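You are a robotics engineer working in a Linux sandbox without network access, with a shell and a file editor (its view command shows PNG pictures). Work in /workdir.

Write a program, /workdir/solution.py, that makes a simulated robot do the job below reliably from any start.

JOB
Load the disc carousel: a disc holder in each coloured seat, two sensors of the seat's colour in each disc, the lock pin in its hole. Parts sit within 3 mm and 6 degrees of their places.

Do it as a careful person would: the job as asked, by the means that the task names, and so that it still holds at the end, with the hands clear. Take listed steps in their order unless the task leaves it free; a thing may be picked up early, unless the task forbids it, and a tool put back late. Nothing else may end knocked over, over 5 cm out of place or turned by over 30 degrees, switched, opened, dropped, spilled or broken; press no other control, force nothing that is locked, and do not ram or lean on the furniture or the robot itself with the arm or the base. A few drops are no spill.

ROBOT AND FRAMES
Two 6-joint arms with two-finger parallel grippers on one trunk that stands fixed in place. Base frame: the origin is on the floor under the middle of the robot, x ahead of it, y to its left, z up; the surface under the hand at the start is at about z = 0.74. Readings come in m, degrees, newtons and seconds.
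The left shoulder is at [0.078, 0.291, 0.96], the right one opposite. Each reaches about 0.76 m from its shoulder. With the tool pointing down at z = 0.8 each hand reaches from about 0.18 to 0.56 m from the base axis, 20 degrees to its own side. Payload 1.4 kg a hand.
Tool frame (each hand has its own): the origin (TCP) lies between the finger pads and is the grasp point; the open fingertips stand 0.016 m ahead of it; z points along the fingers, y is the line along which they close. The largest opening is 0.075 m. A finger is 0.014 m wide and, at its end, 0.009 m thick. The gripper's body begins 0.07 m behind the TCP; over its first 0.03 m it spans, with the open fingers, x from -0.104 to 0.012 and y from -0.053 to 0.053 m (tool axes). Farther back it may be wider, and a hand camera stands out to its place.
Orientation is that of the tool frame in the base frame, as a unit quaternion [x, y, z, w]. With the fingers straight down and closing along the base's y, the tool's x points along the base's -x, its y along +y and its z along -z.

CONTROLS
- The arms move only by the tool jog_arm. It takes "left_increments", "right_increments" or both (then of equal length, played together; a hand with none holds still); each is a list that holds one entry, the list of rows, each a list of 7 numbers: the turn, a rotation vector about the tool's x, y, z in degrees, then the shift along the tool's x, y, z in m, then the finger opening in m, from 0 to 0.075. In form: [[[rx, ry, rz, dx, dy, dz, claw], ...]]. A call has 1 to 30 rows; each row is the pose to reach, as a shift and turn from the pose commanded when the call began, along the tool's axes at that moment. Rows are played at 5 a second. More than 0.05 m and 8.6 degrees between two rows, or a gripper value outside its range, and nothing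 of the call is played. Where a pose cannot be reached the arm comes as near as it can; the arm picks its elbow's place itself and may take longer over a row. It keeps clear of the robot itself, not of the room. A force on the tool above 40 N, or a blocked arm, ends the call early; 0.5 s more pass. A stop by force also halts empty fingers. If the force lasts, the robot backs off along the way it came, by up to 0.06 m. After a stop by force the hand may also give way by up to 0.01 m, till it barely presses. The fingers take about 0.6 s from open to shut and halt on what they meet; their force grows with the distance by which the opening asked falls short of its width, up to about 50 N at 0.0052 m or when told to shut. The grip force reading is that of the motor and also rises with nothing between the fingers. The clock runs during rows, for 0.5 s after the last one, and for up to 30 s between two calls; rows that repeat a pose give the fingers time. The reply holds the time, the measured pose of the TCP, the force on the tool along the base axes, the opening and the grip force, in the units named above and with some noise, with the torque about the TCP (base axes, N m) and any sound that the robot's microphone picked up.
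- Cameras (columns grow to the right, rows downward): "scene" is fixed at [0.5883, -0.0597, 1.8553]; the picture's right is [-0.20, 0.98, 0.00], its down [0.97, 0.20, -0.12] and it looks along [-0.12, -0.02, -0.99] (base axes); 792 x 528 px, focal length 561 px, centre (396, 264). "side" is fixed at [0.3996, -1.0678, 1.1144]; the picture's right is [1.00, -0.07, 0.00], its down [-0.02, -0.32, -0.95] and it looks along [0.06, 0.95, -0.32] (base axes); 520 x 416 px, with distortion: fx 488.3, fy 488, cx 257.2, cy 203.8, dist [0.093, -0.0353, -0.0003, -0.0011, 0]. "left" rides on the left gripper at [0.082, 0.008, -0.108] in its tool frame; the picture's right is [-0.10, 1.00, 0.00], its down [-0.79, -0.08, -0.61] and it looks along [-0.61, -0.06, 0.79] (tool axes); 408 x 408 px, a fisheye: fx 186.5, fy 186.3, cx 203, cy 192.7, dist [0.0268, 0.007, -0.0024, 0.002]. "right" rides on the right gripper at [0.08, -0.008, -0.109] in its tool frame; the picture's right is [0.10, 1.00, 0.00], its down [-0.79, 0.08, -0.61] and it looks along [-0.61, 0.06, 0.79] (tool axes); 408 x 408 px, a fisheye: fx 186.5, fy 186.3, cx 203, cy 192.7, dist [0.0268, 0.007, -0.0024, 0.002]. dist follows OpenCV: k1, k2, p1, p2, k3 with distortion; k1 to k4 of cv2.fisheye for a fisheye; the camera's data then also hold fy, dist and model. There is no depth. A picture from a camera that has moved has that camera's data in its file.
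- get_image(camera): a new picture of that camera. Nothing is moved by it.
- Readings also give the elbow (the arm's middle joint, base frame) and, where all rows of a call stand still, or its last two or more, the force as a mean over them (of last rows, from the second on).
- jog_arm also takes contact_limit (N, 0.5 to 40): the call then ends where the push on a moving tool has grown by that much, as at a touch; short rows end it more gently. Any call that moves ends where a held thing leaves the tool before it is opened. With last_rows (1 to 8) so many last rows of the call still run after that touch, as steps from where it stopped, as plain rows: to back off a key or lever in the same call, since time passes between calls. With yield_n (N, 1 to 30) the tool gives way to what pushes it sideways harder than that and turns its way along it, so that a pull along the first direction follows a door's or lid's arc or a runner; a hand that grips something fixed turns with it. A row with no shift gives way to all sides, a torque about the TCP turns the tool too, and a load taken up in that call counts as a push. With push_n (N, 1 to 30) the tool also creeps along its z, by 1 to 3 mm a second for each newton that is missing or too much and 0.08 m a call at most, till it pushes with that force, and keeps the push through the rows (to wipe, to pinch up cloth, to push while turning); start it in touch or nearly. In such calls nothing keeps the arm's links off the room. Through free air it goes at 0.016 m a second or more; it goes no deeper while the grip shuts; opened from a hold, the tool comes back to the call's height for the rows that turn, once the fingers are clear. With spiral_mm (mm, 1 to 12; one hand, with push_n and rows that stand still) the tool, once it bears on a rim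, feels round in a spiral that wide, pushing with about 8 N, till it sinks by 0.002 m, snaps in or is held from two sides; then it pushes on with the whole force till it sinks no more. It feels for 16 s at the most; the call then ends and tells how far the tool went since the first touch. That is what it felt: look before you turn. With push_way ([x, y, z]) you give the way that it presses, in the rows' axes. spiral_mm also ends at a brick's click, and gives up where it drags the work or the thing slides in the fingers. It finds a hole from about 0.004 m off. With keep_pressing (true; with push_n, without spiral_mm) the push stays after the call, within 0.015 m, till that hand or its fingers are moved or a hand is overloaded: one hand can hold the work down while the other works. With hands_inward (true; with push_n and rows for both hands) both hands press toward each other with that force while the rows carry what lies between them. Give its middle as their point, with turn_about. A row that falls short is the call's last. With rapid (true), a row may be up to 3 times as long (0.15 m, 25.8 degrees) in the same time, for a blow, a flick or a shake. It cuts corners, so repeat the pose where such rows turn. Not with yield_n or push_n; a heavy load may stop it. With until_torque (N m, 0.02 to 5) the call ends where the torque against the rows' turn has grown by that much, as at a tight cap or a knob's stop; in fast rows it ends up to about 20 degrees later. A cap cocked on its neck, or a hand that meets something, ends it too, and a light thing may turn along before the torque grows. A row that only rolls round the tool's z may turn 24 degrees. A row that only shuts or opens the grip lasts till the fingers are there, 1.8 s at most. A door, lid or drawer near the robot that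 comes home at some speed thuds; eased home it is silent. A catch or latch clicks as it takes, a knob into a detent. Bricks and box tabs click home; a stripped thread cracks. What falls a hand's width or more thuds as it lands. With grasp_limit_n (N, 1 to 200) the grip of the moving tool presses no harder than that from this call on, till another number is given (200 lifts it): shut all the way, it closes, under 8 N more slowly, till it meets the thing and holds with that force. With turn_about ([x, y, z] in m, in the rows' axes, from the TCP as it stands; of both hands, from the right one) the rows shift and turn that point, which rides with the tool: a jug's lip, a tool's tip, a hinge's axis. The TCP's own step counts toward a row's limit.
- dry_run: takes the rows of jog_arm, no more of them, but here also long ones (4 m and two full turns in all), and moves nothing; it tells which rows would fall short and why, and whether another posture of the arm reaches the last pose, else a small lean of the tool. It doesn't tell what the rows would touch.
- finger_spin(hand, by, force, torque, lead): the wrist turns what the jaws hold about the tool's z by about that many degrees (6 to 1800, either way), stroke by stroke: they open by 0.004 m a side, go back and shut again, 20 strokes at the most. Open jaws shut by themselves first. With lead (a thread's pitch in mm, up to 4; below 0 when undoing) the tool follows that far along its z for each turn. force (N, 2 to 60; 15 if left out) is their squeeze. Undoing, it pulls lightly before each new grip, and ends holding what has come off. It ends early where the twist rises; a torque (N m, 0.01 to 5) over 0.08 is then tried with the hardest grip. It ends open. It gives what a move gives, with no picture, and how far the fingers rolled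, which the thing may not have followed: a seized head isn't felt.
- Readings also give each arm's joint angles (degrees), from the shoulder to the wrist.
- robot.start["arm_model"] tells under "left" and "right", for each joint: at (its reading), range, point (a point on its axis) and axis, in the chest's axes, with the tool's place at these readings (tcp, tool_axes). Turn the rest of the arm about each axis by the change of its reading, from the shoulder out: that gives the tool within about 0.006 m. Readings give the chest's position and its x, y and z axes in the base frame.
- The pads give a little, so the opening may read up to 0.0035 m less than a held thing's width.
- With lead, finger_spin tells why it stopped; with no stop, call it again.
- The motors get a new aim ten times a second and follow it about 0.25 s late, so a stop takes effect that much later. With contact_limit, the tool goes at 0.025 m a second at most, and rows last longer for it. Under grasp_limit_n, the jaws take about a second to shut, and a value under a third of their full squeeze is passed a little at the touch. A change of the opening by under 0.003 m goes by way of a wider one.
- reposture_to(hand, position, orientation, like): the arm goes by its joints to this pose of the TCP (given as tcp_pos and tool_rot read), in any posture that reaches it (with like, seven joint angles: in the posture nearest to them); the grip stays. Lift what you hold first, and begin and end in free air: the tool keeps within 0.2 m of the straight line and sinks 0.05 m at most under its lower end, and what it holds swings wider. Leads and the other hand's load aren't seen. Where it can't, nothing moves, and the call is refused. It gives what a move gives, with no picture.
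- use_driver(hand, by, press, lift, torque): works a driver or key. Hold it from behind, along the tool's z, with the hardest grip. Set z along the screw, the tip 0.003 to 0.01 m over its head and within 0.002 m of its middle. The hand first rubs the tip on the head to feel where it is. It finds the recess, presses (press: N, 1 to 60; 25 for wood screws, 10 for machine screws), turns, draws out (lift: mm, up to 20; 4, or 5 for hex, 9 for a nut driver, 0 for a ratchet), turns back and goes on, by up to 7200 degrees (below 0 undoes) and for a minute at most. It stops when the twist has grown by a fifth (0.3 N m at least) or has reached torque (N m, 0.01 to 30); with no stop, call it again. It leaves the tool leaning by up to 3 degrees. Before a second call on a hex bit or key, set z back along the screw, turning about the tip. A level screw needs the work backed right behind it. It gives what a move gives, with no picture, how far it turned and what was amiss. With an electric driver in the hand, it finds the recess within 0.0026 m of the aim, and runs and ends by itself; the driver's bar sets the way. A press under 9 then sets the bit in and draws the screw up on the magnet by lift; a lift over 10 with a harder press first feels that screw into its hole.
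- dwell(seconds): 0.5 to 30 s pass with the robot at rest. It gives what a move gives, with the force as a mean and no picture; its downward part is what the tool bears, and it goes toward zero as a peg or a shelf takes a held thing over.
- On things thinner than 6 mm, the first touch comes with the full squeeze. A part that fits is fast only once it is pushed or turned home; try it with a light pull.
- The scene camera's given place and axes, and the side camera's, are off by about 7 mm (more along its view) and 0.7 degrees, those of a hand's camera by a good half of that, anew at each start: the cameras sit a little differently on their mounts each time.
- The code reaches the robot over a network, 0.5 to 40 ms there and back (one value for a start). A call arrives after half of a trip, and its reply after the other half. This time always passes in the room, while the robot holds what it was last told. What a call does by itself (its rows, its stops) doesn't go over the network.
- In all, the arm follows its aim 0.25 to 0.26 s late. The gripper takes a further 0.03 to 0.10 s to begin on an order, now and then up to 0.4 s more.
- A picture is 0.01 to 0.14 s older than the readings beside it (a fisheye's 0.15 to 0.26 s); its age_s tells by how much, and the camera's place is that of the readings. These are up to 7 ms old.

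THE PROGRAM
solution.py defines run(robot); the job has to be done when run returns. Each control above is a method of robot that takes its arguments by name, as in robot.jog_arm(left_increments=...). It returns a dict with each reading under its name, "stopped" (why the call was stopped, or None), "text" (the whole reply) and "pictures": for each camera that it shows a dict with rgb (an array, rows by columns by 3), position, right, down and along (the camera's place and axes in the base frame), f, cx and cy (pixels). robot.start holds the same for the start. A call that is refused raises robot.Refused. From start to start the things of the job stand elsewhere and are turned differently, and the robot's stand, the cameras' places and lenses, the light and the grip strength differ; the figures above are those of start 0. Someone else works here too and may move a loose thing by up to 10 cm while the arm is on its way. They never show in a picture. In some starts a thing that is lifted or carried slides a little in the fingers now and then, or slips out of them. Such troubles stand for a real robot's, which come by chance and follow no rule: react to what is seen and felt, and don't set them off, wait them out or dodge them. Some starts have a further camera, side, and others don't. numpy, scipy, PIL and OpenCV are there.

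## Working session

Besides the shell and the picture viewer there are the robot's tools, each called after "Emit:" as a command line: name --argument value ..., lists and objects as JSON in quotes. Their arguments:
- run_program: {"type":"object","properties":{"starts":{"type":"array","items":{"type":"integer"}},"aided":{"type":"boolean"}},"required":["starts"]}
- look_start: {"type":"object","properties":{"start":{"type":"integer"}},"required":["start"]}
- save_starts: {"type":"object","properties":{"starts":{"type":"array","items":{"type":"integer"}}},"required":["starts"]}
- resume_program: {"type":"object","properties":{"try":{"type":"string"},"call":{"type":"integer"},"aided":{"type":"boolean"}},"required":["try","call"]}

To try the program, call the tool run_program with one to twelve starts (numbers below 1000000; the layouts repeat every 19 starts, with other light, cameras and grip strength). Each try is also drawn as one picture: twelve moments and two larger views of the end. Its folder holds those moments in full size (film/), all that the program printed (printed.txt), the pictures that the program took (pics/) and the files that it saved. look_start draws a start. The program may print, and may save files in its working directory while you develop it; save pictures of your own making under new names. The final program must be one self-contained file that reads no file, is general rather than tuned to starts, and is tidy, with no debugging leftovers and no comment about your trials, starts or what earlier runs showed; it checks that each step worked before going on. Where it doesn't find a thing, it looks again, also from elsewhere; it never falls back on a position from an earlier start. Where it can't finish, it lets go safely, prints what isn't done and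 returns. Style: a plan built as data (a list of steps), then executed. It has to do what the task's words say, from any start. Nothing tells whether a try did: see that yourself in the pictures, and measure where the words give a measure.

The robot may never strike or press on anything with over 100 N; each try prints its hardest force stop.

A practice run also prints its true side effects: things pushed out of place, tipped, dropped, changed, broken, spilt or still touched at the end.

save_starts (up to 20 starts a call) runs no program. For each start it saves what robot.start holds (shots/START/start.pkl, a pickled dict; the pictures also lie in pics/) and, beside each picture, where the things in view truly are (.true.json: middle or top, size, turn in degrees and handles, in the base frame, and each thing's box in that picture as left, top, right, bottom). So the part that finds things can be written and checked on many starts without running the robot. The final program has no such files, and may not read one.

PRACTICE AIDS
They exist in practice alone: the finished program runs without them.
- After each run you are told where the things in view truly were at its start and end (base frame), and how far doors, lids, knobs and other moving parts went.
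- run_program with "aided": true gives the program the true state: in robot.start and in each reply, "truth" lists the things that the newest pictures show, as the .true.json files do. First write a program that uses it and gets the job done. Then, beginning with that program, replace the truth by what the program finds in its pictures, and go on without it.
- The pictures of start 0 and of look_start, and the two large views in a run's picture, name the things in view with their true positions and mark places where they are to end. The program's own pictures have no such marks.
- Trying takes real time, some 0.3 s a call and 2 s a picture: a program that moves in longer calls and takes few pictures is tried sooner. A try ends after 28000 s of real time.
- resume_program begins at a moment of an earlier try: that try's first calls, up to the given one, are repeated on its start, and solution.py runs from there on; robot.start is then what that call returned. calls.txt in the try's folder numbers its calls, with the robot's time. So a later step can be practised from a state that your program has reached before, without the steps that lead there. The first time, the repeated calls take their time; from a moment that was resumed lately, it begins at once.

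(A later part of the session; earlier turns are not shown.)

```bash
cd /workdir && cat src/p3_arm.py
```

```text
# ---------------------------------------------------------------- arms

# With its elbow nearly straight an arm doesn't follow its commands.
LEAST_BEND = 22 * DEG


class Chain:
    """One arm's six joints in the base frame, as its motors read them."""

    JOINTS = [0, 1, 3, 4, 5, 6]
    UPRIGHT = np.array([0, 0, 90, 90, 90, 0]) * DEG

    def __init__(self, start, side):
        model = start["arm_model"][side]
        chest = pose(np.array(start["chest axes"]).T, start["chest position"])
        self.limits = np.radians(model["range"])[self.JOINTS]
        self.first = self.zero = np.radians(model["at"])[self.JOINTS]
        self.points = moved(chest, np.array(model["point"])[self.JOINTS])
        self.axes = unit(np.array(model["axis"])[self.JOINTS]) @ chest[:3, :3].T
        self.tool = chest @ pose(Rotation.from_matrix(np.array(model["tool_axes"]).T).as_matrix(), model["tcp"])
        self.tool, self.points, self.axes = self.links(self.UPRIGHT)
        self.zero = self.UPRIGHT
        self.signs = np.sign(self.axes[range(6), [2, 1, 1, 1, 0, 2]])

    def links(self, joints):
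        """The tool's frame, and each joint's point and axis."""
        frame, points, axes = pose(position=0 * joints[..., :3]), [], []
        for k, (point, axis) in enumerate(zip(self.points, self.axes)):
            points.append(frame[..., :3, :3] @ point + frame[..., :3, 3])
            axes.append(frame[..., :3, :3] @ axis)
            rotation = turn(axis, joints[..., k] - self.zero[k])
            frame = frame @ pose(rotation, point - rotation @ point)
        return frame @ self.tool, np.stack(points, -2), np.stack(axes, -2)

    def forward(self, joints):
        return self.links(joints)[0]

    def solve(self, tool):
        """The joints for tool frames."""
        def planar(vector):
            return vector[..., 0] - 1j * vector[..., 2]

        points = self.points
        rotation = tool[..., :3, :3] @ self.tool[:3, :3].T
        wrist_at_zero = np.r_[points[5, :2], points[4, 2]]
        wrist = tool[..., :3, 3] - rotation @ (self.tool[:3, 3] - wrist_at_zero) - points[0]
        swing = np.arctan2(wrist[..., 1], wrist[..., 0])
        rest = turn(Z, -swing) @ rotation
        pitch = np.arctan2(rest[..., 0, 2], rest[..., 2, 2])
        lean = -np.arcsin(np.clip(rest[..., 1, 2], -1, 1))
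        roll = np.arctan2(rest[..., 1, 0], rest[..., 1, 1])
        span = (np.hypot(wrist[..., 0], wrist[..., 1]) - 1j * wrist[..., 2] - planar(points[1] - points[0])
                - planar(wrist_at_zero - points[3]) * np.exp(1j * pitch))
        upper, fore = planar(points[2] - points[1]), planar(points[3] - points[2])
        bend = np.arccos(np.clip((abs(span) ** 2 - abs(upper) ** 2 - abs(fore) ** 2) / (2 * abs(upper * fore)), -1, 1))
        elbow = bend - np.angle(fore / upper)
        shoulder = np.angle(span / (upper + fore * np.exp(1j * elbow)))
        return self.UPRIGHT + self.signs * np.stack([swing, shoulder, elbow, pitch - shoulder - elbow, lean, roll], -1)

    def weight(self, joints):
        """The torque of the arm's own weight on each joint, roughly."""
        tool, points, axes = self.links(joints)
        centres = [(points[..., k, :] + points[..., k + 1, :]) / 2 for k in (1, 2, 3)]
        centres += [points[..., 5, :], tool[..., :3, :3] @ (-0.044, 0, -0.09) + tool[..., :3, 3]]
        torques = np.zeros(joints.shape)
        for link, (centre, mass) in enumerate(zip(centres, (1.2, 1.0, 0.45, 0.4, 0.6)), 1):
            levers = np.cross(centre[..., None, :] - points, -9.81 * mass * Z)
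            torques += (axes * levers).sum(-1) * (np.arange(6) <= link)
        return torques


class Calibration:
    """Where an arm's camera truly is for given readings, learnt from views of the seats."""

    # Six numbers each: base, joint offsets, sag per N m, play by weight, play by motion, camera.
    MEAN = np.array([[0, 0, 0, 0, 0, 0], [0, 0, 0, 0, 0, 0], [0, 0.05, 0.07, 0.4, 0.65, 0],
                     [0, 0, 0, 0.15, 0.05, 0], [0.14, 0.07, 0.03, 0.03, 0.08, 0.04], [0, 0, 0, 0, 0, 0]]) * DEG
    SPREAD = np.array([[25 * MM, 25 * MM, 8 * MM, 0.3 * DEG, 0.3 * DEG, 2.5 * DEG],
                       np.array([0, 2, 2, 2, 2, 2]) * DEG, np.array([0, 0.05, 0.08, 0.25, 0.4, 0]) * DEG,
                       np.array([0, 0, 0, 0.15, 0.1, 0]) * DEG, np.full(6, 0.05 * DEG),
                       [5 * MM, 5 * MM, 5 * MM, 0.8 * DEG, 0.8 * DEG, 0.8 * DEG]])
    SCATTER = np.array([0.35 * MM] * 3 + [0.07 * DEG] * 3)

    def __init__(self, chain, mount, carousel):
        self.chain, self.mount, self.carousel = chain, mount, carousel
        self.state, self.covariance, self.views = np.zeros(36), np.eye(36), []

    def terms(self, state):
        return np.moveaxis(self.MEAN + self.SPREAD * state.reshape(state.shape[:-1] + (6, 6)), -2, 0)

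    @property
    def play(self):
        return np.maximum(self.terms(self.state)[4], 0.01 * DEG)

    def ends(self, terms):
        """The base frame in the carousel's, and the camera's frame in the tool's."""
        shoulder = pose(position=self.chain.points[0])
        return inverse(self.carousel) @ shoulder @ nudge(terms[0]) @ inverse(shoulder), self.mount @ nudge(terms[5])

    def droop(self, joints, terms):
        weight = self.chain.weight(joints)
        return terms[1] + terms[2] * weight + terms[3] * np.tanh(weight / 0.1)

    def camera(self, joints, slack, state=None):
        terms = self.terms(self.state if state is None else state)
        base, eye = self.ends(terms)
        return base @ self.chain.forward(joints + self.droop(joints, terms) - terms[4] * slack) @ eye

    def joints(self, cameras):
        """The readings for camera frames, and how far they stay from a limit or a straight elbow."""
        terms = self.terms(self.state)
        base, eye = self.ends(terms)
        true = self.chain.solve(inverse(base) @ cameras @ inverse(eye))
        joints = true - self.droop(true - terms[1], terms)
        room = np.minimum(joints - self.chain.limits[:, 0], self.chain.limits[:, 1] - joints).min(-1)
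        return joints, np.minimum(room, (np.minimum(true[..., 2], joints[..., 2]) - LEAST_BEND) / 2)

    def misses(self, joints, slack, cameras):
        """How far the model is from camera frames, and the slopes of that."""
        states = self.state + np.vstack([np.zeros(36), 1e-4 * np.eye(36)])
        misses = steps_of(inverse(cameras) @ self.camera(joints, slack, states[:, None]))
        return misses[0], np.moveaxis(misses[1:] - misses[0], 0, -1) / 1e-4

    def spread(self, joints, slack):
        """The square root of the camera frame's covariance."""
        slopes = self.misses(joints[None], slack[None], self.camera(joints, slack)[None])[1][0]
        return np.linalg.cholesky(slopes @ self.covariance @ slopes.T + np.diag((1.5 * self.SCATTER) ** 2))

    def learn(self, joints, slack, camera, information):
        noise = np.linalg.inv(information + np.eye(6)) + np.diag(self.SCATTER ** 2)
        self.views.append((joints, slack, camera, np.linalg.inv(np.linalg.cholesky(noise))))
        joints, slack, cameras, whiten = map(np.array, zip(*self.views))
        for _ in range(3):
            misses, slopes = self.misses(joints, slack, cameras)
            misses, slopes = (whiten @ misses[..., None])[..., 0], whiten @ slopes
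            trust = np.ones(len(misses))
            if len(misses) > 6:
                trust = (1 + (misses ** 2).sum(1) / 25) ** -0.5
            misses, slopes = (misses * trust[:, None]).ravel(), (slopes * trust[:, None, None]).reshape(-1, 36)
            self.covariance = np.linalg.inv(slopes.T @ slopes + np.eye(36))
            self.state = self.state - self.covariance @ (slopes.T @ misses + self.state)


# The height at which a hand crosses the table, and its greatest distance from the shoulder then.
CRUISE, SWING = 0.18, 0.5


class Arm:
    """One arm with its gripper and camera. Its tool frames are true ones, in the carousel's frame."""

    # A moving joint trails its command by FRICTION, give or take JUMP. On turning back,
    # that changes by STICK for each degree.
    FRICTION = np.array([0.25, 0.8, 0.22, 0.36, 0.5, 0.44]) * DEG
    JUMP = np.array([0.03, 0.17, 0.15, 0.17, 0.22, 0.12]) * DEG
    STICK = np.array([1.2, 8.0, 3.0, 4.0, 5.0, 5.0])
    # A joint at rest starts to move at about this lead, and a small step errs by STEP_ERROR.
    BREAKAWAY = np.array([0.39, 1.1, 0.52, 0.52, 0.6, 0.5]) * DEG
    STEP_ERROR = np.array([0.06, 0.14, 0.16, 0.12, 0.09, 0.09]) * DEG
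    SUBSETS = np.indices((2,) * 6).reshape(6, -1).T

    def __init__(self, robot, side):
        self.robot, self.side = robot, side
        self.outward = 1 if side == "left" else -1
        self.chain = Chain(robot.start, side)
        self.joints = self.command = self.chain.first
        self.slack, self.breakaway = np.zeros(6), np.array([self.BREAKAWAY] * 2)
        self.opening, self.width = WIDEST, robot.start[side + "_width"]
        self.mount = inverse(self.chain.forward(self.joints)) @ camera_pose(robot.start["pictures"][side])
        self.model = Calibration(self.chain, self.mount, standing(0, 0, TABLE_HEIGHT))
        self.trim, self.bound_for, self.parked, self.held = np.eye(4), np.eye(4), False, None

    @property
    def tool(self):
        return self.trim @ self.model.camera(self.joints, self.slack) @ inverse(self.mount)

    @property
    def base(self):
        return inverse(self.model.carousel) @ pose(position=self.model.terms(self.model.state)[0][:3])

    @property
    def shoulder(self):
        return moved(self.base, self.chain.points[:1])[0]

    def reach(self, tools):
        """The joints for tool frames, and their margins."""
        return self.model.joints(inverse(self.trim) @ tools @ self.mount)

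    def solids(self):
        """The whole arm, generously, as convex solids."""
        tool, points, _ = self.chain.links(self.joints)
        cube = box_points((-65,) * 3, (65,) * 3, (2, 2, 2))
        links = [np.vstack([points[a] + cube, points[b] + cube]) for a, b in ((0, 2), (2, 3), (3, 5))]
        hand = moved(tool, box_points((-130, -80, -150), (130, 80, 40), (2, 2, 2)))
        return [moved(self.base, solid) for solid in links + [hand]]

    def note(self, joints):
        self.slack = np.clip(self.slack + (joints - self.joints) / self.model.play, -1, 1)
        self.joints = joints

    def read(self, reply):
        """Take the joints from a reply: its angles, refined by its finer reading of the tool."""
        joints = np.radians(reply[self.side + "_joint angles"])[Chain.JOINTS]
        told = pose(Rotation.from_quat(reply[self.side + "_tool_rot"]).as_matrix(), reply[self.side + "_tcp_pos"])
        misses = steps_of(inverse(told) @ self.chain.forward(joints + np.vstack([np.zeros(6), 1e-6 * np.eye(6)])))
        misses = misses / np.array([0.06 * MM] * 3 + [0.05 * DEG] * 3)
        slopes = (misses[1:] - misses[0]) / 1e-6
        self.note(joints - np.linalg.solve(slopes @ slopes.T + np.eye(6) / (0.04 * DEG) ** 2, slopes @ misses[0]))
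        self.width = reply[self.side + "_width"]

    def send(self, commands):
        """Play joint commands, a row each, with more rows between those that lie far apart."""
        rows, commands = [], np.clip(commands, *(self.chain.limits + (DEG / 2, -DEG / 2)).T)
        commands[:, 2] = np.maximum(commands[:, 2], LEAST_BEND - 2 * DEG)
        for start, end in zip([self.command, *commands], commands):
            for count in range(1, 200):
                frames = self.chain.forward(np.linspace(start, end, count + 1))
                steps = steps_of(inverse(frames[:-1]) @ frames[1:])
                if max(np.linalg.norm(steps[:, :3], axis=1).max() / 0.04,
                       np.linalg.norm(steps[:, 3:], axis=1).max() / (8.2 * DEG),
                       np.abs(end - start)[:3].max() / count / (6 * DEG)) < 1:
                    break
            rows.extend(np.linspace(start, end, count + 1)[1:])
        for first in range(0, len(rows), 30):
            batch = np.array(rows[first:first + 30])
            steps = steps_of(inverse(self.chain.forward(self.command)) @ self.chain.forward(batch))
            table = np.c_[steps[:, 3:] / DEG, steps[:, :3], np.full(len(batch), self.opening)]
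            reply = self.robot.jog_arm(**{self.side + "_increments": [table.tolist()]})
            self.command = batch[-1]
            self.read(reply)
            if reply["stopped"] or any(name.startswith(self.side + " hand out of reach") for name in reply):
                astray, self.command = np.abs(self.command - self.joints).max() > 3 * DEG, self.joints
                self.rest()
                if reply["stopped"] or astray:
                    raise Trouble(f"the {self.side} arm was stopped: {reply['stopped'] or 'out of reach'}")
        return reply

    def rest(self):
        """Make the arm's aim the place where it is; rows only ever tell it changes of its aim."""
        tool = self.chain.forward(self.joints)
        try:
            reply = self.robot.reposture_to(hand=self.side, position=tool[:3, 3].tolist(),
                                            orientation=Rotation.from_matrix(tool[:3, :3]).as_quat().tolist(),
                                            like=np.insert(self.joints / DEG, 2, 0).tolist())
        except self.robot.Refused:
            return
        self.command = self.joints
        self.read(reply)
        if reply["stopped"]:
            self.command = self.joints

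    def follow(self, path):
        """Move along joint waypoints, leading each joint by its play and its friction."""
        play, most = self.model.play, self.FRICTION + 2 * self.JUMP
        joints, slack, lag, commands = self.joints, self.slack, np.clip(self.command - self.joints, -most, most), []
        for goal in path:
            travel = goal - (joints - play * slack)
            moving = np.abs(travel) > self.JUMP / 2
            slack = np.where(moving, np.sign(travel), slack)
            step = np.where(moving, goal + play * slack - joints, 0)
            limit = np.maximum(self.FRICTION, np.sign(step) * lag - np.abs(step) / 2)
            lag = np.where(moving, np.clip(lag + self.STICK * step, -limit, limit), lag)
            joints = joints + step
            commands.append(joints + lag)
        return self.send(commands + commands[-1:])

    def line(self, goal, step=10 * MM):
        """Move the tool straight to a frame, by about one step a row."""
        start = self.tool
        change = steps_of(inverse(start) @ goal)
        count = max(1, round(np.linalg.norm(change[:3]) / step))
        path, margins = self.reach(start @ nudge(np.arange(1, count + 1)[:, None] / count * change))
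        if margins.min() < -DEG:
            raise Trouble(f"the {self.side} arm can't reach")
        return self.follow(path)

    def within_reach(self, tool, pull=0.0, margin=2 * DEG):
        """The frame itself or, tilted or drawn towards the shoulder, the nearest that can be reached."""
        outward = unit((tool[:3, 3] - self.shoulder) * (1, 1, 0))
        tilts, pulls = [grid.ravel() for grid in np.meshgrid(np.arange(-24, 31) * DEG, np.linspace(0, pull, 21))]
        frames = pose(turn(np.cross(outward, Z), tilts) @ tool[:3, :3], tool[:3, 3] - pulls[:, None] * outward)
        lack = np.maximum(margin - self.reach(frames)[1], 0)
        return frames[np.argmin(np.abs(tilts) + 5 * pulls + 20 * lack)]

    def travel(self, goal):
        """Rise, swing over everything and come down to a frame."""
        def upright(frame):
            rise = max(CRUISE - frame[2, 3], 0)
            heights = np.linspace(0, rise, 1 + int(np.ceil(rise / (25 * MM))))[1:]
            return [frame] + [self.within_reach(lifted(frame, height), height / 3, 4 * DEG) for height in heights]

        up, down = self.reach(np.array(upright(self.tool)))[0], self.reach(np.array(upright(goal)))[0]
        count = int(np.abs(down[-1] - up[-1]).max() / (20 * DEG)) + 2
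        over = []
        for joints in np.linspace(up[-1], down[-1], count + 1)[1:-1]:
            frame = self.model.camera(joints, np.zeros(6)) @ inverse(self.mount)
            frame = lifted(frame, max(CRUISE - frame[2, 3], 0))
            offset = (frame[:3, 3] - self.shoulder) * (1, 1, 0)
            frame[:3, 3] -= unit(offset) * max(np.linalg.norm(offset) - SWING, 0)
            over.append(self.reach(self.within_reach(frame, 0.05, 4 * DEG))[0])
        self.parked, self.bound_for = False, goal
        self.follow([*up[1:], up[-1], *over, down[-1], *down[::-1]])
        self.rest()

    def station(self, position, turned=0.0, tilt=0.0):
        """A frame to look or wait from, near a position, turned from the shoulder's bearing."""
        offset = (position - self.shoulder)[:2]
        bearing, distance = np.arctan2(offset[1], offset[0]), np.linalg.norm(offset)
        place = self.shoulder[:2] + offset * np.clip(distance, 0.28, 0.58) / distance
        return self.within_reach(pose(pointing(bearing + turned, tilt), (*place, position[2])), 0.15, 4 * DEG)

    def park(self):
        if not self.parked:
            aside = self.model.carousel[:3, :3].T @ (0.12, 0.26 * self.outward, 0)
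            self.travel(self.station(self.shoulder * (1, 1, 0) + aside + 0.23 * Z))
            self.parked = True

    def miss(self, goal, point=PAD):
        """How far a point of the tool is from where it is at a frame."""
        return (moved(self.tool, point[None]) - moved(goal, point[None]))[0]

    def inch(self, steps, rows=1):
        """Turn joints by small steps: a short lead breaks their friction, then all are left at ease."""
        start, way = self.joints, np.sign(steps)
        end = start + steps + self.model.play * (way - self.slack) * np.abs(way)
        lead = way * self.breakaway[(way > 0).astype(int), range(6)]
        self.send([*(np.linspace(start, end, rows + 1)[1:] + lead), end + lead, end])
        return (end - self.joints) * way

    def slopes(self, goal, point):
        """How far a point of the tool and its axes are from a goal, and how each joint changes that."""
        probes = self.joints - self.model.play * self.slack + np.vstack([np.zeros(6), 1e-5 * np.eye(6)])
        tools = self.trim @ self.model.camera(probes, 0) @ inverse(self.mount)
        misses = np.c_[moved(tools, point[None])[:, 0] - moved(goal, point[None]),
                       steps_of(tools @ inverse(goal))[:, 3:]]
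        return misses[0], (misses[1:] - misses[0]) / 1e-5

    def dip(self, drop, point=PAD):
        """Lower a point of the tool by the shoulder alone: its arc is exact, as the other joints stick."""
        self.inch(np.eye(6)[1] * -drop / self.slopes(self.tool, point)[1][1, 2], rows=2)

    def settle(self, goal, leeway, point=PAD, over=0.0, rounds=8):
        """Bring a point of the tool to its goal, within a leeway aside, in height and in angle.

        With over, it stays that high over the goal, at the place from which a dip leads there.
        Every joint that moves adds its own error, so as few are moved as will do.
        """
        leeway = np.repeat(leeway, (2, 1, 3))
        for _ in range(rounds):
            miss, slopes = self.slopes(goal, point)
            if over:
                arc = slopes[1] / slopes[1, 2] - np.eye(6)[2]
                miss, slopes = miss - miss[2] * arc - over * np.eye(6)[2], slopes - slopes[:, 2:3] * arc
            miss, slopes = miss / leeway, slopes / leeway
            if max(np.linalg.norm(miss[:2]), abs(miss[2]), np.linalg.norm(miss[3:])) < 1:
                return True
            steps = -miss @ np.linalg.pinv(self.SUBSETS[1:, :, None] * slopes)
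            steps /= np.maximum(np.abs(steps).max(1, keepdims=True) / (1.5 * DEG), 1)
            errors = (self.STEP_ERROR ** 2 * self.SUBSETS[1:] + (steps / 6) ** 2) @ (slopes ** 2).sum(1)
            step = (steps * self.SUBSETS[1:])[(((miss + steps @ slopes) ** 2).sum(1) + errors).argmin()]
            shortfalls = self.inch(step)
            learnt = self.breakaway + np.array([step < 0, step > 0]) * shortfalls / 4
            self.breakaway = np.clip(learnt, 0.4 * self.BREAKAWAY, 2 * self.BREAKAWAY)
        return False

    def press(self, drop, shake=0.0):
        """Press straight down; shaking to and fro lets a part slip off a ledge."""
        sways = turn(Z, np.arange(9) * 160 * DEG) @ (shake * X) if shake else np.zeros((0, 3))
        offsets = np.vstack([-drop / 2 * Z, np.repeat(sways, 2, 0) - drop * Z, -drop * Z])
        self.follow(self.reach(pose(position=offsets) @ self.tool)[0])

    def grip(self, opening):
        self.opening = float(np.clip(opening, 0, WIDEST))
        return self.send([self.command])

    def look(self, fitted):
        """Take a picture, and fit the camera's frame to the seats that show in it."""
        self.send([self.joints] * 2)
        picture = self.robot.get_image(camera=self.side)["pictures"][self.side]
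        view = View(picture, self.model.camera(self.joints, self.slack))
        spread = self.model.spread(self.joints, self.slack)
        tool = view.frame @ inverse(self.mount)
        view.hidden = view.border | cv2.dilate(view.cover(hand_solids(tool, self.width)), np.ones((3, 3)))
        view.hidden |= view.cover(moved(self.base, np.array(TRUNK_TILES)))
        hidden = view.hidden | view.cover([part.solid for part in fitted])
        if self.held:
            hidden |= view.cover([moved(tool, self.held.solid)])
        guess, reaches = view.frame, (4, 3, 2, 1.5)
        if len(self.model.views) < 4:
            view.frame = guess = inverse(find_seats(view, (0, 0), (0.2, 0.2), [0.0])) @ guess
            reaches = (10, 8, 6) + reaches
        sight = (view, hidden, lambda steps: inverse(guess @ nudge(steps)), seat_edges)
        fit = fit_edges([sight], spread, reaches)
        view.located = fit.matched > 25 and fit.share > 0.55
        if view.located:
            view.frame = guess @ nudge(fit.steps)
            self.model.learn(self.joints, self.slack, view.frame, fit.information)
        else:
            view.frame = self.model.camera(self.joints, self.slack)
        self.trim = view.frame @ inverse(self.model.camera(self.joints, self.slack))
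        view.width, view.fit = self.width, fit
        return view

    def find_fingers(self, views):
        """Fit the camera's place on the hand to the fingers' outline."""
        sights = [(view, view.border, lambda steps: inverse(self.model.mount @ nudge(steps)),
                   lambda eye, view=view: finger_edges(view.width)) for view in views]
        fit = fit_edges(sights, np.array([5 * MM] * 3 + [0.3 * DEG] * 3), (14, 10, 7, 5, 3, 2, 1.5))
        if fit.share < 0.5:
            raise Trouble(f"the {self.side} camera doesn't show the fingers")
        self.mount = self.model.mount @ nudge(fit.steps)
        return fit
```

```bash
cd /workdir && cat src/p4_plan.py
```

```text
# ---------------------------------------------------------------- choosing grasps and ways

HEADINGS = np.arange(24) * 15 * DEG
TILTS = np.array([-40, -32, -24, -16, -8, 0, 8, 16, 22, 28, 33, 37, 41, 45, 50]) * DEG
HOVER, SPARE, DETOUR, ROUGH_COST = 35 * MM, 7 * MM, 2.0, 2.0
SEATED_TOP = PLATE_TOP + DISC_HEIGHT

# The tool's frame in the part's, the part's width there, and how little the grasp is liked.
Grasp = namedtuple("Grasp", "frame width cost square")
# How far the fingers may be rolled and turned on a sensor, which they square up as they shut.
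Skew = namedtuple("Skew", "turn widening cost")
SKEWS = [Skew(pose(turn(Z, yaw * DEG) @ turn(Y, roll * DEG)), (abs(roll) / 8 + abs(yaw) / 4) * MM,
              3 * bool(roll or yaw) + (abs(roll) + abs(yaw)) / 12)
         for yaw in (0, -16, 16) for roll in (0, -12, 12, -24, 24)]
# One carry: who takes which part, how, and to which frame; the last one ends in the part's place.
Leg = namedtuple("Leg", "arm part grasp skew goal last cost")


def pad_at(height, tilt):
    """Where the pads are when the tips of tilted fingers are as low as for upright pads at some height."""
    tip, edge = FINGER_ROOM[0, 0] - PAD[2], FINGER_ROOM[0, 1]
    return (height - tip + tip * np.cos(tilt) + edge * abs(np.sin(tilt))) * Z


def square_holds(kind, upright, heading, tilt):
    """Where the pads may take a resting part squarely from a heading: point, width there, and cost."""
    across, (thin, wide) = abs(np.sin(heading)), 2 * kind.head.half
    centre = pad_at(kind.grip_height if upright else 12.5 * MM, tilt)
    if not upright:
        if across < 0.001:
            return [(centre + MM * (13 * X + up * Z), wide, up) for up in (0, 3)]
        return [(centre + along * MM * Y, kind.height, 2 + abs(along) / 4) for along in (-9, 0, 9)
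                if across > 0.999 and kind is SENSOR_KIND]
    if kind is PIN_KIND:
        return [(centre, wide, 0.0)]
    if kind is DISC_KIND:
        short = wide / 2 - DISC.flat if across > 0.999 else 0
        return [(centre - short / 2 * X + up * MM * Z, wide - short, up) for up in (0, 3) if short or across < 0.72]
    if across > 0.999:
        return [(centre + MM * (along * Y + up * Z), thin, (abs(along) + up) / 6) for along in (-7, 0, 7) for up in (0, 7)]
    return [(centre + 6 * MM * Z, wide, 1.0)] if across < 0.001 else []


def rough_holds(kind, upright, heading, tilt):
    """Holds askew or off the middle, which only do for carrying a hemmed-in part to a free spot."""
    (ahead, aside, _), holds = turn(Z, heading).T, []
    alongs, ups = ((-15, -8, 0, 8, 15), (0, 3)) if kind is DISC_KIND else ((-5, 0, 5), (-4, 7 * (kind is SENSOR_KIND)))
    for up in ups if upright else ():
        span = (kind.bulk if up < 0 else kind.head).points @ aside[:2]
        centre = pad_at(kind.grip_height + up * MM, tilt) + (span.max() + span.min()) / 2 * aside
        holds += [(centre + along * MM * ahead, np.round(np.ptp(span), 3), ROUGH_COST + 2 * (along / alongs[-1]) ** 2)
                  for along in alongs]
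    return holds


def grasps_of(holds, headings):
    return {(kind, upright): [Grasp(inverse(resting(kind, upright)) @ pose(axes, point - axes @ PAD),
                                    width, cost + (tilt / (28 * DEG)) ** 2, holds is square_holds)
                              for heading in headings for tilt, axes in zip(TILTS, pointing(heading, TILTS))
                              for point, width, cost in holds(kind, upright, heading, tilt)]
            for kind in (DISC_KIND, SENSOR_KIND, PIN_KIND) for upright in (True, False)}


GRASPS, ROUGH_GRASPS = grasps_of(square_holds, HEADINGS), grasps_of(rough_holds, np.arange(0, 360, 7.5) * DEG)


def skewed(grasp, skew):
    """A grasp as it is before the fingers shut."""
    pad = pose(position=moved(grasp.frame, PAD[None])[0])
    allowed = grasp.width < 15 * MM or not skew.cost
    return Grasp(pad @ skew.turn @ inverse(pad) @ grasp.frame, grasp.width + skew.widening,
                 grasp.cost + skew.cost if allowed else np.inf, grasp.square)


def twins(kind, frame):
    """The frames in which a part looks the same as in the given one."""
    yaws = {DISC_KIND: HEADINGS[:1], SENSOR_KIND: HEADINGS[::12], PIN_KIND: HEADINGS}[kind]
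    return frame @ pose(turn(Z, yaws))


def nearest_twin(kind, frame, other):
    frames = twins(kind, frame)
    return frames[(frames[:, :3, :3] * other[:3, :3]).sum((1, 2)).argmax()]


def shortfall(value, enough, scale):
    return (np.maximum(enough - value, 0) / scale) ** 2


def poor_sight(part, eyes):
    """The cost of seeing a part at a flat angle, or only past the carousel's edge."""
    rays = unit(eyes - part.head)
    passing = part.head + rays / np.maximum(rays[:, 2:], 0.05) * max(SEATED_TOP - part.head[2], 0)
    return shortfall(rays[:, 2], 0.6, 0.3) + 1.5 * (PLATE.gap(passing) < 0) * (part.head[2] < PLATE_TOP)


class Planner:
    """Chooses arm, grasp and way for a part, clear of everything else."""

    def __init__(self, arms, backdrop):
        self.arms, self.backdrop, self.failures = arms, backdrop, []

    def card(self, y):
        """The x at which the instruction card stands, for some y."""
        return np.interp(y, *self.backdrop, left=9, right=9)

    def gaps(self, arm, tools, opening, parts):
        """How far the hand stays from table and card, from things, and from the trunk, at some tool frames."""
        opening, obstacles = min(opening, WIDEST), STATION + [part.obstacle for part in parts]
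        points = moved(tools, hand_points(opening, arm.mount))
        x, y, z = np.moveaxis(points, -1, 0)
        card = 0.87 * (self.card(y) - x + np.minimum(z, 0.3) / 1.8)
        return np.array([np.minimum(z + 6 * MM, card).min(1),
                         np.minimum(least_gaps(points, obstacles), finger_gaps(tools, opening, obstacles)),
                         trunk_gaps(arm.chain.forward(arm.reach(tools)[0]), arm.chain.points[1]) - 5 * MM])

    def clearance(self, arm, tool, opening, parts):
        return self.gaps(arm, tool[None], opening, parts).min()

    def costs(self, arm, frames, grasps, parts, exactness=1.0):
        """For each frame of a part and each grasp: the cost of the arm being there.

        A nearly straight arm is unsteady, which matters the more, the more exact it has to be.
        """
        tools = frames[:, None] @ np.array([grasp.frame for grasp in grasps])
        joints, margins = arm.reach(tools)
        margins = np.minimum(margins, arm.reach(lifted(tools, exactness * 12 * MM))[1])
        widths = np.array([grasp.width for grasp in grasps])
        costs = (shortfall(margins, 10 * DEG, 7 * DEG) + shortfall(joints[..., 2], 42 * DEG, 8 * DEG)
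                 + exactness * shortfall(joints[..., 2], 58 * DEG, 30 * DEG))
        costs[margins < 2 * DEG] = np.inf
        for failed in [tool for other, tool in self.failures if other is arm]:
            near = np.linalg.norm((tools - failed)[..., :2, 3], axis=-1) < 30 * MM
            costs += 5 * near * np.exp(-np.linalg.norm((tools - failed)[..., :3, :3], axis=(-2, -1)) / 0.5)
        sight, trunk = np.linspace(arm.mount[:3, 3], PAD, 14)[:9], Obstacle(TRUNK, arm.base, TRUNK_TOP - TABLE_HEIGHT)
        for width in set(widths):
            chosen = np.isfinite(costs) & (widths == width)
            if chosen.any():
                gaps = self.gaps(arm, tools[chosen], width + SPARE, parts)
                narrowness = shortfall(gaps, 12 * MM, 7 * MM) + shortfall(gaps, 5 * MM, 1.8 * MM)
                blindness = shortfall(least_gaps(moved(tools[chosen], sight), [trunk]), 14 * MM, 7 * MM)
                costs[chosen] += np.where(gaps > -2 * MM, narrowness, np.inf).sum(0) + np.minimum(blindness, 10)
        return costs

    def take_costs(self, part, grasps, others):
        """For each arm and grasp: the cost of picking a part up."""
        tools = part.frame @ np.array([grasp.frame for grasp in grasps])
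        costs = np.array([self.costs(arm, part.frame[None], grasps, others)[0]
                          + poor_sight(part, (tools @ arm.mount)[:, :3, 3]) for arm in self.arms])
        return costs + [grasp.cost for grasp in grasps]

    def takes(self, part, others):
        """Grasps for a part, the square ones first; for each arm and grasp the least cost, and the skew for that."""
        grasps, rough = GRASPS[part.kind, part.upright], ROUGH_GRASPS[part.kind, part.upright]
        costs = [self.take_costs(part, grasps, others)]
        if part.kind is SENSOR_KIND and part.upright and costs[0].min() > SKEWS[1].cost:
            costs += [self.take_costs(part, [skewed(grasp, skew) for grasp in grasps], others) for skew in SKEWS[1:]]
        costs, skews = np.min(costs, 0), np.argmin(costs, 0)
        if rough and costs.min() > ROUGH_COST + DETOUR:
            grasps, costs = grasps + rough, np.c_[costs, self.take_costs(part, rough, others)]
        return grasps, costs, np.pad(skews, ((0, 0), (0, len(grasps) - skews.shape[1])))

    def spots(self, arms, kind, upright, others):
        """Frames at free places on the table, by place and yaw, in which a part may be set down."""
        grid = box_points((-120, -300, 0), (240, 300, 0), (25, 41, 1))
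        gaps = np.min([section.gap(moved(inverse(frame), grid))
                       for section, frame, _ in STATION + [other.obstacle for other in others]]
                      + [self.card(grid[:, 1]) - grid[:, 0]], 0)
        gaps -= (kind.bulk if upright else FALLEN).half.max()
        stretch = np.array([np.linalg.norm((grid - arm.shoulder)[:, :2], axis=1) for arm in arms])
        merit = np.minimum(gaps, 45 * MM) * 3 - np.maximum(np.abs(stretch - 0.36).max(0), 0.06)
        merit[gaps < 10 * MM] = -np.inf
        spots = []
        while len(spots) < 6 and np.isfinite(merit.max()):
            spots.append(grid[merit.argmax()])
            merit[np.linalg.norm(grid - spots[-1], axis=1) < 40 * MM] = -np.inf
        return pose(turn(Z, HEADINGS), np.array(spots)[:, None]) @ resting(kind, upright)

    def parkings(self, leg, parts):
        """Frames at different spots in which a part may be set down again as it was taken, the best first."""
        spots = self.spots([leg.arm], leg.part.kind, leg.part.upright, parts)
        costs = np.array([self.costs(leg.arm, frames, [leg.grasp], parts)[:, 0] for frames in spots])
        return [spots[k, costs[k].argmin()] for k in np.argsort(costs.min(1))]

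    def legs(self, part, goal, parts, detour=DETOUR, later=()):
        """Ways to carry a part on: to its goal, or else to a spot from which that is easier.

        A lying part has to be stood on the table first, and before that to lie flat on it.
        The later parts will be on the carousel by the time a part is fetched from its spot.
        """
        others = [other for other in parts if other is not part]
        kind, squares = part.kind, GRASPS[part.kind, part.upright]
        goals = twins(kind, goal)
        if not part.upright:
            goals = np.concatenate([frames for arm in self.arms for frames in self.spots([arm], kind, True, others)[:3]])
        grasps, takes, skews = self.takes(part, others)
        puts = np.array([self.costs(arm, goals, squares, others, 3.0 if part.upright else 1.0) for arm in self.arms])
        direct = takes[:, None, :len(squares)] + puts + (0 if part.upright or part.on_table else np.inf)
        a, g, k = np.unravel_index(direct.argmin(), direct.shape)
        legs = [Leg(self.arms[a], part, grasps[k], SKEWS[skews[a, k]], goals[g], part.upright, direct.min())]
        onward = puts.min(1) + [grasp.cost for grasp in squares]
        bounds = takes.min(1)[:, None] + onward.min(1) + detour
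        for a, b in sorted(np.ndindex(bounds.shape), key=lambda pair: bounds[pair]):
            if bounds[a, b] >= min(leg.cost for leg in legs):
                break
            firsts, seconds = np.argsort(takes[a])[:16], np.argsort(onward[b])[:16]
            for frames in self.spots([self.arms[a], self.arms[b]], kind, part.upright, others):
                down = self.costs(self.arms[a], frames, [grasps[k] for k in firsts], others)
                up = self.costs(self.arms[b], frames, [grasps[k] for k in seconds], others + list(later))
                total = takes[a, firsts] + down + (up + onward[b, seconds]).min(1)[:, None] + detour
                y, k = np.unravel_index(total.argmin(), total.shape)
                legs.append(Leg(self.arms[a], part, grasps[firsts[k]], SKEWS[skews[a, firsts[k]]],
                                frames[y], False, total.min()))
        return [leg for leg in legs if np.isfinite(leg.cost)]
```

```bash
cd /workdir && sed -n 1,270p src/p5_job.py
```

```text
# ---------------------------------------------------------------- the job

@dataclass(eq=False)
class Step:
    """Fits one part: at a frame on the carousel, or on the part of an earlier step, so deep."""
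    name: str
    colour: str
    holder: str
    frame: np.ndarray
    depth: float


DISC_STEPS = [Step(f"disc holder in the {seat} seat", "black", None, frame, SEAT_DEPTH) for seat, frame in SEATS.items()]
SENSOR_STEPS = [Step(f"{seat} sensor in the {slot} slot", seat, f"disc holder in the {seat} seat", frame, SLOT_DEPTH)
                for seat in ("green", "blue", "purple", "red", "yellow") for slot, frame in SLOTS.items()]
PIN_STEP = Step("lock pin in its hole", "orange", None, LOCK, LOCK_DEPTH)
STEPS = [*DISC_STEPS, *SENSOR_STEPS, PIN_STEP]

# The plan: a method of Job and its arguments. A stage ends with an inspection of the carousel.
PLAN = [("survey",), ("make_room",), ("stage", DISC_STEPS), ("stage", DISC_STEPS + SENSOR_STEPS), ("stage", STEPS)]

# Places to look from: x, y towards the arm's own side, z; turn to that side, tilt; opening.
SURVEY = [((-0.10, 0.08, 0.21), 0, 0, 75), ((-0.09, -0.04, 0.17), 65, 5, 75), ((0.0, 0.0, 0.17), 0, 30, 45),
          ((0.0, 0.10, 0.17), -70, 5, 15), ((0.10, 0.22, 0.17), -85, 15, 75), ((-0.08, 0.36, 0.21), 0, 0, 75)]
TABLE_AREA = np.array([(-0.26, -0.62), (0.32, 0.62)])
TOUR = box_points((-120, -480, 0), (140, 480, 0), (2, 5, 1))

# Leeways of a pose: aside, in height, in angle.
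ROUGH, CLOSE, FINE = (1.5 * MM, 2.5 * MM, 1.2 * DEG), (MM, 1.5 * MM, 1.2 * DEG), (0.5 * MM, 1.5 * MM, 1.2 * DEG)
POISE, SHAKE = 3.5 * MM, 3 * MM
# At the most: tries at a hole, carries for a step, rounds of a stage, tours of the table.
TRIES, LEGS, ROUNDS, TOURS = 8, 12, 2, 2


def nominal(step):
    """The part of a step, at its place on the carousel."""
    holder = [nominal(other).frame for other in STEPS if other.name == step.holder]
    return Part(step.colour, holder[0] @ step.frame if holder else step.frame)


def resting_spread(view, part, aside, up, yaw):
    """The spread of a resting part, less what only its seeming size could tell."""
    sizes = np.array([aside, aside, up])
    blind = unit((part.head - view.frame[:3, 3]) / sizes)
    spread = np.diag([*sizes, 0, 0, 0 if part.kind is PIN_KIND and part.upright else yaw])
    spread[:3, :3] -= np.outer(sizes * blind, blind)
    return np.kron(np.eye(2), part.frame[:3, :3].T) @ spread


def held_spread(held, eye):
    """The spread of a part between the fingers. Only a disc is large enough to show its distance."""
    spread = np.zeros((6, 6))
    if held.kind is DISC_KIND:
        spread = np.diag([2 * MM, MM, 2 * MM, 0.3 * DEG, 2 * DEG, 2 * DEG])
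    else:
        spread[:3, 0] = 2 * MM * unit(np.cross(Y, held.head - eye))
    return np.kron(np.eye(2), held.frame[:3, :3].T) @ spread


def rise(view, disc):
    """How much higher than thought a disc on the carousel is, by its size in a close view."""
    _, fit = fit_part([(view, view.hidden)], disc.colour, disc.frame, [2 * MM] * 3 + [0, 0, DEG], (4, 3, 2, 1.5), True)
    return fit.steps[2]


def squared(frame, grasp, kind):
    """A part's frame in the tool's once the fingers have shut on it: centred and square between them."""
    pad = pose(position=PAD)
    offset = steps_of(inverse(pad) @ frame @ grasp.frame @ pad)
    return pad @ nudge(offset * (1, 0, 1, 0, 1, kind is DISC_KIND)) @ inverse(grasp.frame @ pad)


class Search:
    """Where a held part has to seem to be when it truly is at its hole, after the tries that missed."""

    def __init__(self, doubt):
        draws = np.random.default_rng(0).standard_t(4, (3000, 4))
        self.places = 0.45 * MM * draws[:, :3] + draws[:, 3:] * doubt
        self.odds = np.ones(len(draws))

    def chances(self, aims):
        """The chance that a try at each aim goes in, for each of the places."""
        apart = np.linalg.norm((self.places - aims[..., None, :])[..., :2], axis=-1)
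        return 0.9 / (1 + (apart / (1.1 * MM)) ** 6)

    def aim(self):
        best = self.places[(self.chances(self.places[:600]) @ self.odds).argmax()]
        return np.average(self.places, 0, self.chances(best) * self.odds)

    def missed(self, aim):
        """A try came to rest on the rim at this place."""
        level = np.exp(-((aim[2] + 0.3 * MM - self.places[:, 2]) / MM) ** 2)
        self.odds = self.odds * (1 - self.chances(aim)) * (0.03 + level)


class Job:
    def __init__(self, robot):
        self.robot, self.loose, self.fitted = robot, [], {}
        self.tours, self.carries = TOURS, Counter()
        self.arms = [Arm(robot, side) for side in ("left", "right")]
        self.planner = self.scene_frame = self.floor = None

    @property
    def parts(self):
        return self.loose + list(self.fitted.values())

    def others(self, part):
        return [other for other in self.parts if other is not part]

    def missing(self):
        return [colour for colour, sort in SORTS.items() if sum(part.colour == colour for part in self.parts) < sort.count]

    def place_of(self, step):
        return self.fitted[step.holder].frame @ step.frame if step.holder else step.frame

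    def park(self, but=None):
        for arm in self.arms:
            if arm is not but:
                arm.park()

    def attempt(self, action, *arguments):
        """Do something that may go wrong; tells whether it worked."""
        try:
            action(*arguments)
        except (Trouble, self.robot.Refused) as trouble:
            print(trouble)
            return False
        return True

    # ---- looking

    def scene_picture(self):
        self.park()
        return self.robot.get_image(camera="scene")["pictures"]["scene"]

    def scene_view(self):
        view = View(self.scene_picture(), self.scene_frame)
        view.hidden |= view.cover([solid for arm in self.arms for solid in arm.solids()])
        return view

    def look(self, arm):
        return arm.look(self.fitted.values())

    def looks_at(self, place):
        """Views of a place from above, from three sides."""
        arm = min(self.arms, key=lambda arm: np.linalg.norm((arm.shoulder - place)[:2]))
        aside = np.cross(unit((place - arm.shoulder) * (1, 1, 0)), Z)
        self.park(but=arm)
        for side in (0, 1, -1):
            tool = arm.station(place * (1, 1, 0) + 0.07 * side * aside + 0.165 * Z, 45 * DEG * side)
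            if self.planner.clearance(arm, tool, WIDEST, self.parts) > 5 * MM:
                arm.travel(tool)
                yield self.look(arm)

    def survey(self):
        """Find the carousel, calibrate both arms on it, and find the parts."""
        view, carousel = next(filter(None, (locate_carousel(self.scene_picture()) for _ in range(3))), (None, None))
        if view is None:
            raise Trouble("the carousel isn't in sight")
        for arm in self.arms:
            arm.model.carousel = carousel
        self.scene_frame = view.frame
        scene = self.scene_view()
        self.planner, self.floor = Planner(self.arms, find_backdrop(scene)), find_floor(scene)
        self.take_stock(scene, (0, 0), 1.0)
        for arm in self.arms:
            views = []
            for (x, y, z), turned, tilt, opening in SURVEY:
                arm.opening = opening * MM
                arm.travel(arm.station(np.array([x, y * arm.outward, z]), turned * arm.outward * DEG, tilt * DEG))
                views.append(self.look(arm))
            arm.find_fingers(views)
            arm.park()
            for view in views:
                self.take_stock(view, view.frame[:2, 3], 0.25)

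    def carousel_cover(self, view):
        return view.cover([PLATE.prism(PLATE_BOTTOM, RING_TOP), *(part.solid for part in self.fitted.values())])

    def lookalikes(self, view, colour):
        """A mask of the seats and the floor, as far as they might pass for parts of a colour."""
        rings = [solid for seat in SEATS if similar(colour, seat) for solid in ring_solids(seat)]
        return view.cover(rings + self.floor * similar(colour, "yellow"))

    def take_stock(self, view, centre, half):
        """Bring the standing parts up to date with what a view shows of a square of the table."""
        low, high = np.clip([np.subtract(centre, half), np.add(centre, half)], *TABLE_AREA)
        fallen = [part for part in self.loose if not (part.upright and part.on_table)]
        hidden = view.hidden | self.carousel_cover(view) | view.cover([part.solid for part in fallen])
        table = table_colour(view, hidden)
        self.loose = [part for part in self.loose
                      if np.abs(part.frame[:2, 3] - centre).max() > half or not vanished(view, hidden, table, part)]
        found = [part for colour in SORTS
                 for part in find_parts(view, hidden | self.lookalikes(view, colour), table, colour, low, high)]
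        for new in sorted(found, key=lambda part: -part.match):
            if new.match < 0.55:
                break
            old = min(filter(new.may_be, self.loose), key=new.distance, default=None)
            if old is None:
                self.loose.append(new)
            elif old not in fallen and old.view is not view and new.merit > 0.8 * old.merit:
                old.frame = nearest_twin(new.kind, new.frame, old.frame)
                old.colour, old.error, old.match, old.view = new.colour, new.error, new.match, view

    def recognise(self, views, step):
        """Enter the part of a step as fitted if some views together show it in its place."""
        place, small = self.place_of(step), [part.solid for part in self.parts if part.kind is not DISC_KIND]
        sights = [(view, view.hidden | view.cover(small)) for view in views]
        frame, fit = fit_part(sights, step.colour, place, [2 * MM] * 3 + [3 * DEG] * 3, (5, 3, 2, 1.5), True)
        turned = fit.steps[3:5] if step is PIN_STEP else fit.steps[3:]
        if fit.share > 0.6 and np.linalg.norm(fit.steps[:3]) < 2.2 * MM and np.linalg.norm(turned) < 4 * DEG:
            self.fitted[step.name] = Part(step.colour, levelled(frame, place))
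        return step.name in self.fitted

    def hunt(self, place, colours, step=None):
        """Look for parts of some colours round a place, however they lie and on whatever, unless a step is done."""
        views = list(self.looks_at(place))
        if len(views) < 2 or step and self.recognise(views, step):
            return
        low, high = np.clip([place[:2] - 0.18, place[:2] + 0.18], *TABLE_AREA)
        tables = [table_colour(view, view.hidden | self.carousel_cover(view)) for view in views]
        for colour in colours:
            known = [part.solid for part in self.parts if colour == "black" or part.kind is not DISC_KIND]
            sights = [(view, view.hidden | view.cover(known) | self.lookalikes(view, colour), table)
                      for view, table in zip(views, tables)]
            obstacles = STATION + [part.obstacle for part in self.parts]
            found = [examine_stray(sights, colour, head, obstacles) for head in find_blobs(sights, colour, low, high)
                     if head[0] < self.planner.card(head[1])]
            if any(part.match > 0.55 for part in found):
                self.loose.append(max(found, key=lambda part: part.match))

    def seek(self):
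        """Look for missing parts with the scene camera, and then all over the table."""
        if self.missing():
            self.take_stock(self.scene_view(), (0, 0), 1.0)
        if self.missing() and self.tours:
            for place in sorted(TOUR, key=np.linalg.norm):
                self.attempt(self.hunt, place, self.missing())
                if not self.missing():
                    return
            self.tours -= 1

    def refit(self, view, part, spread, hidden, seated=False, reaches=(5, 3, 2, 1.5)):
        """Fit a part's frame anew to a view."""
        frame, fit = fit_part([(view, hidden)], part.colour, part.frame, spread, reaches, seated)
        if fit.matched >= 8:
            part.frame = frame
        return fit

    def confirm(self, view, part, aside, yaw, extra=(), least=0):
        """Fit a resting part to a view, past whatever stands before it; tells whether the view agrees."""
        eye = view.frame[:3, 3]
        nearer = [other for other in self.others(part)
                  if np.linalg.norm(other.head - eye) < np.linalg.norm(part.head - eye) and other.head[2] > part.head[2] - 15 * MM]
        hidden = view.hidden | view.cover([other.solid for other in [*nearer, *extra]])
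        on_plate = part.head[2] > PLATE_TOP
        if not on_plate:
            hidden |= self.carousel_cover(view)
        up = aside / 1000 if on_plate else (0.7 if view.located else 1.5) * MM
        fit = self.refit(view, part, resting_spread(view, part, aside, up, yaw), hidden, on_plate)
        return fit.matched >= max(0.45 * fit.seen - 6, least)

    def sits(self, view, part, place):
        """Whether a view shows a part in its place on the carousel."""
        seen = self.confirm(view, part, 2 * MM, 3 * DEG, least=8)
        offset = steps_of(inverse(place) @ nearest_twin(part.kind, part.frame, place))
        return seen and np.linalg.norm(offset[:3]) < 2.8 * MM and (part.kind is PIN_KIND or abs(offset[5]) < 6 * DEG)

    def shows(self, view, step):
        """Whether a view shows the part of a step in its place."""
```

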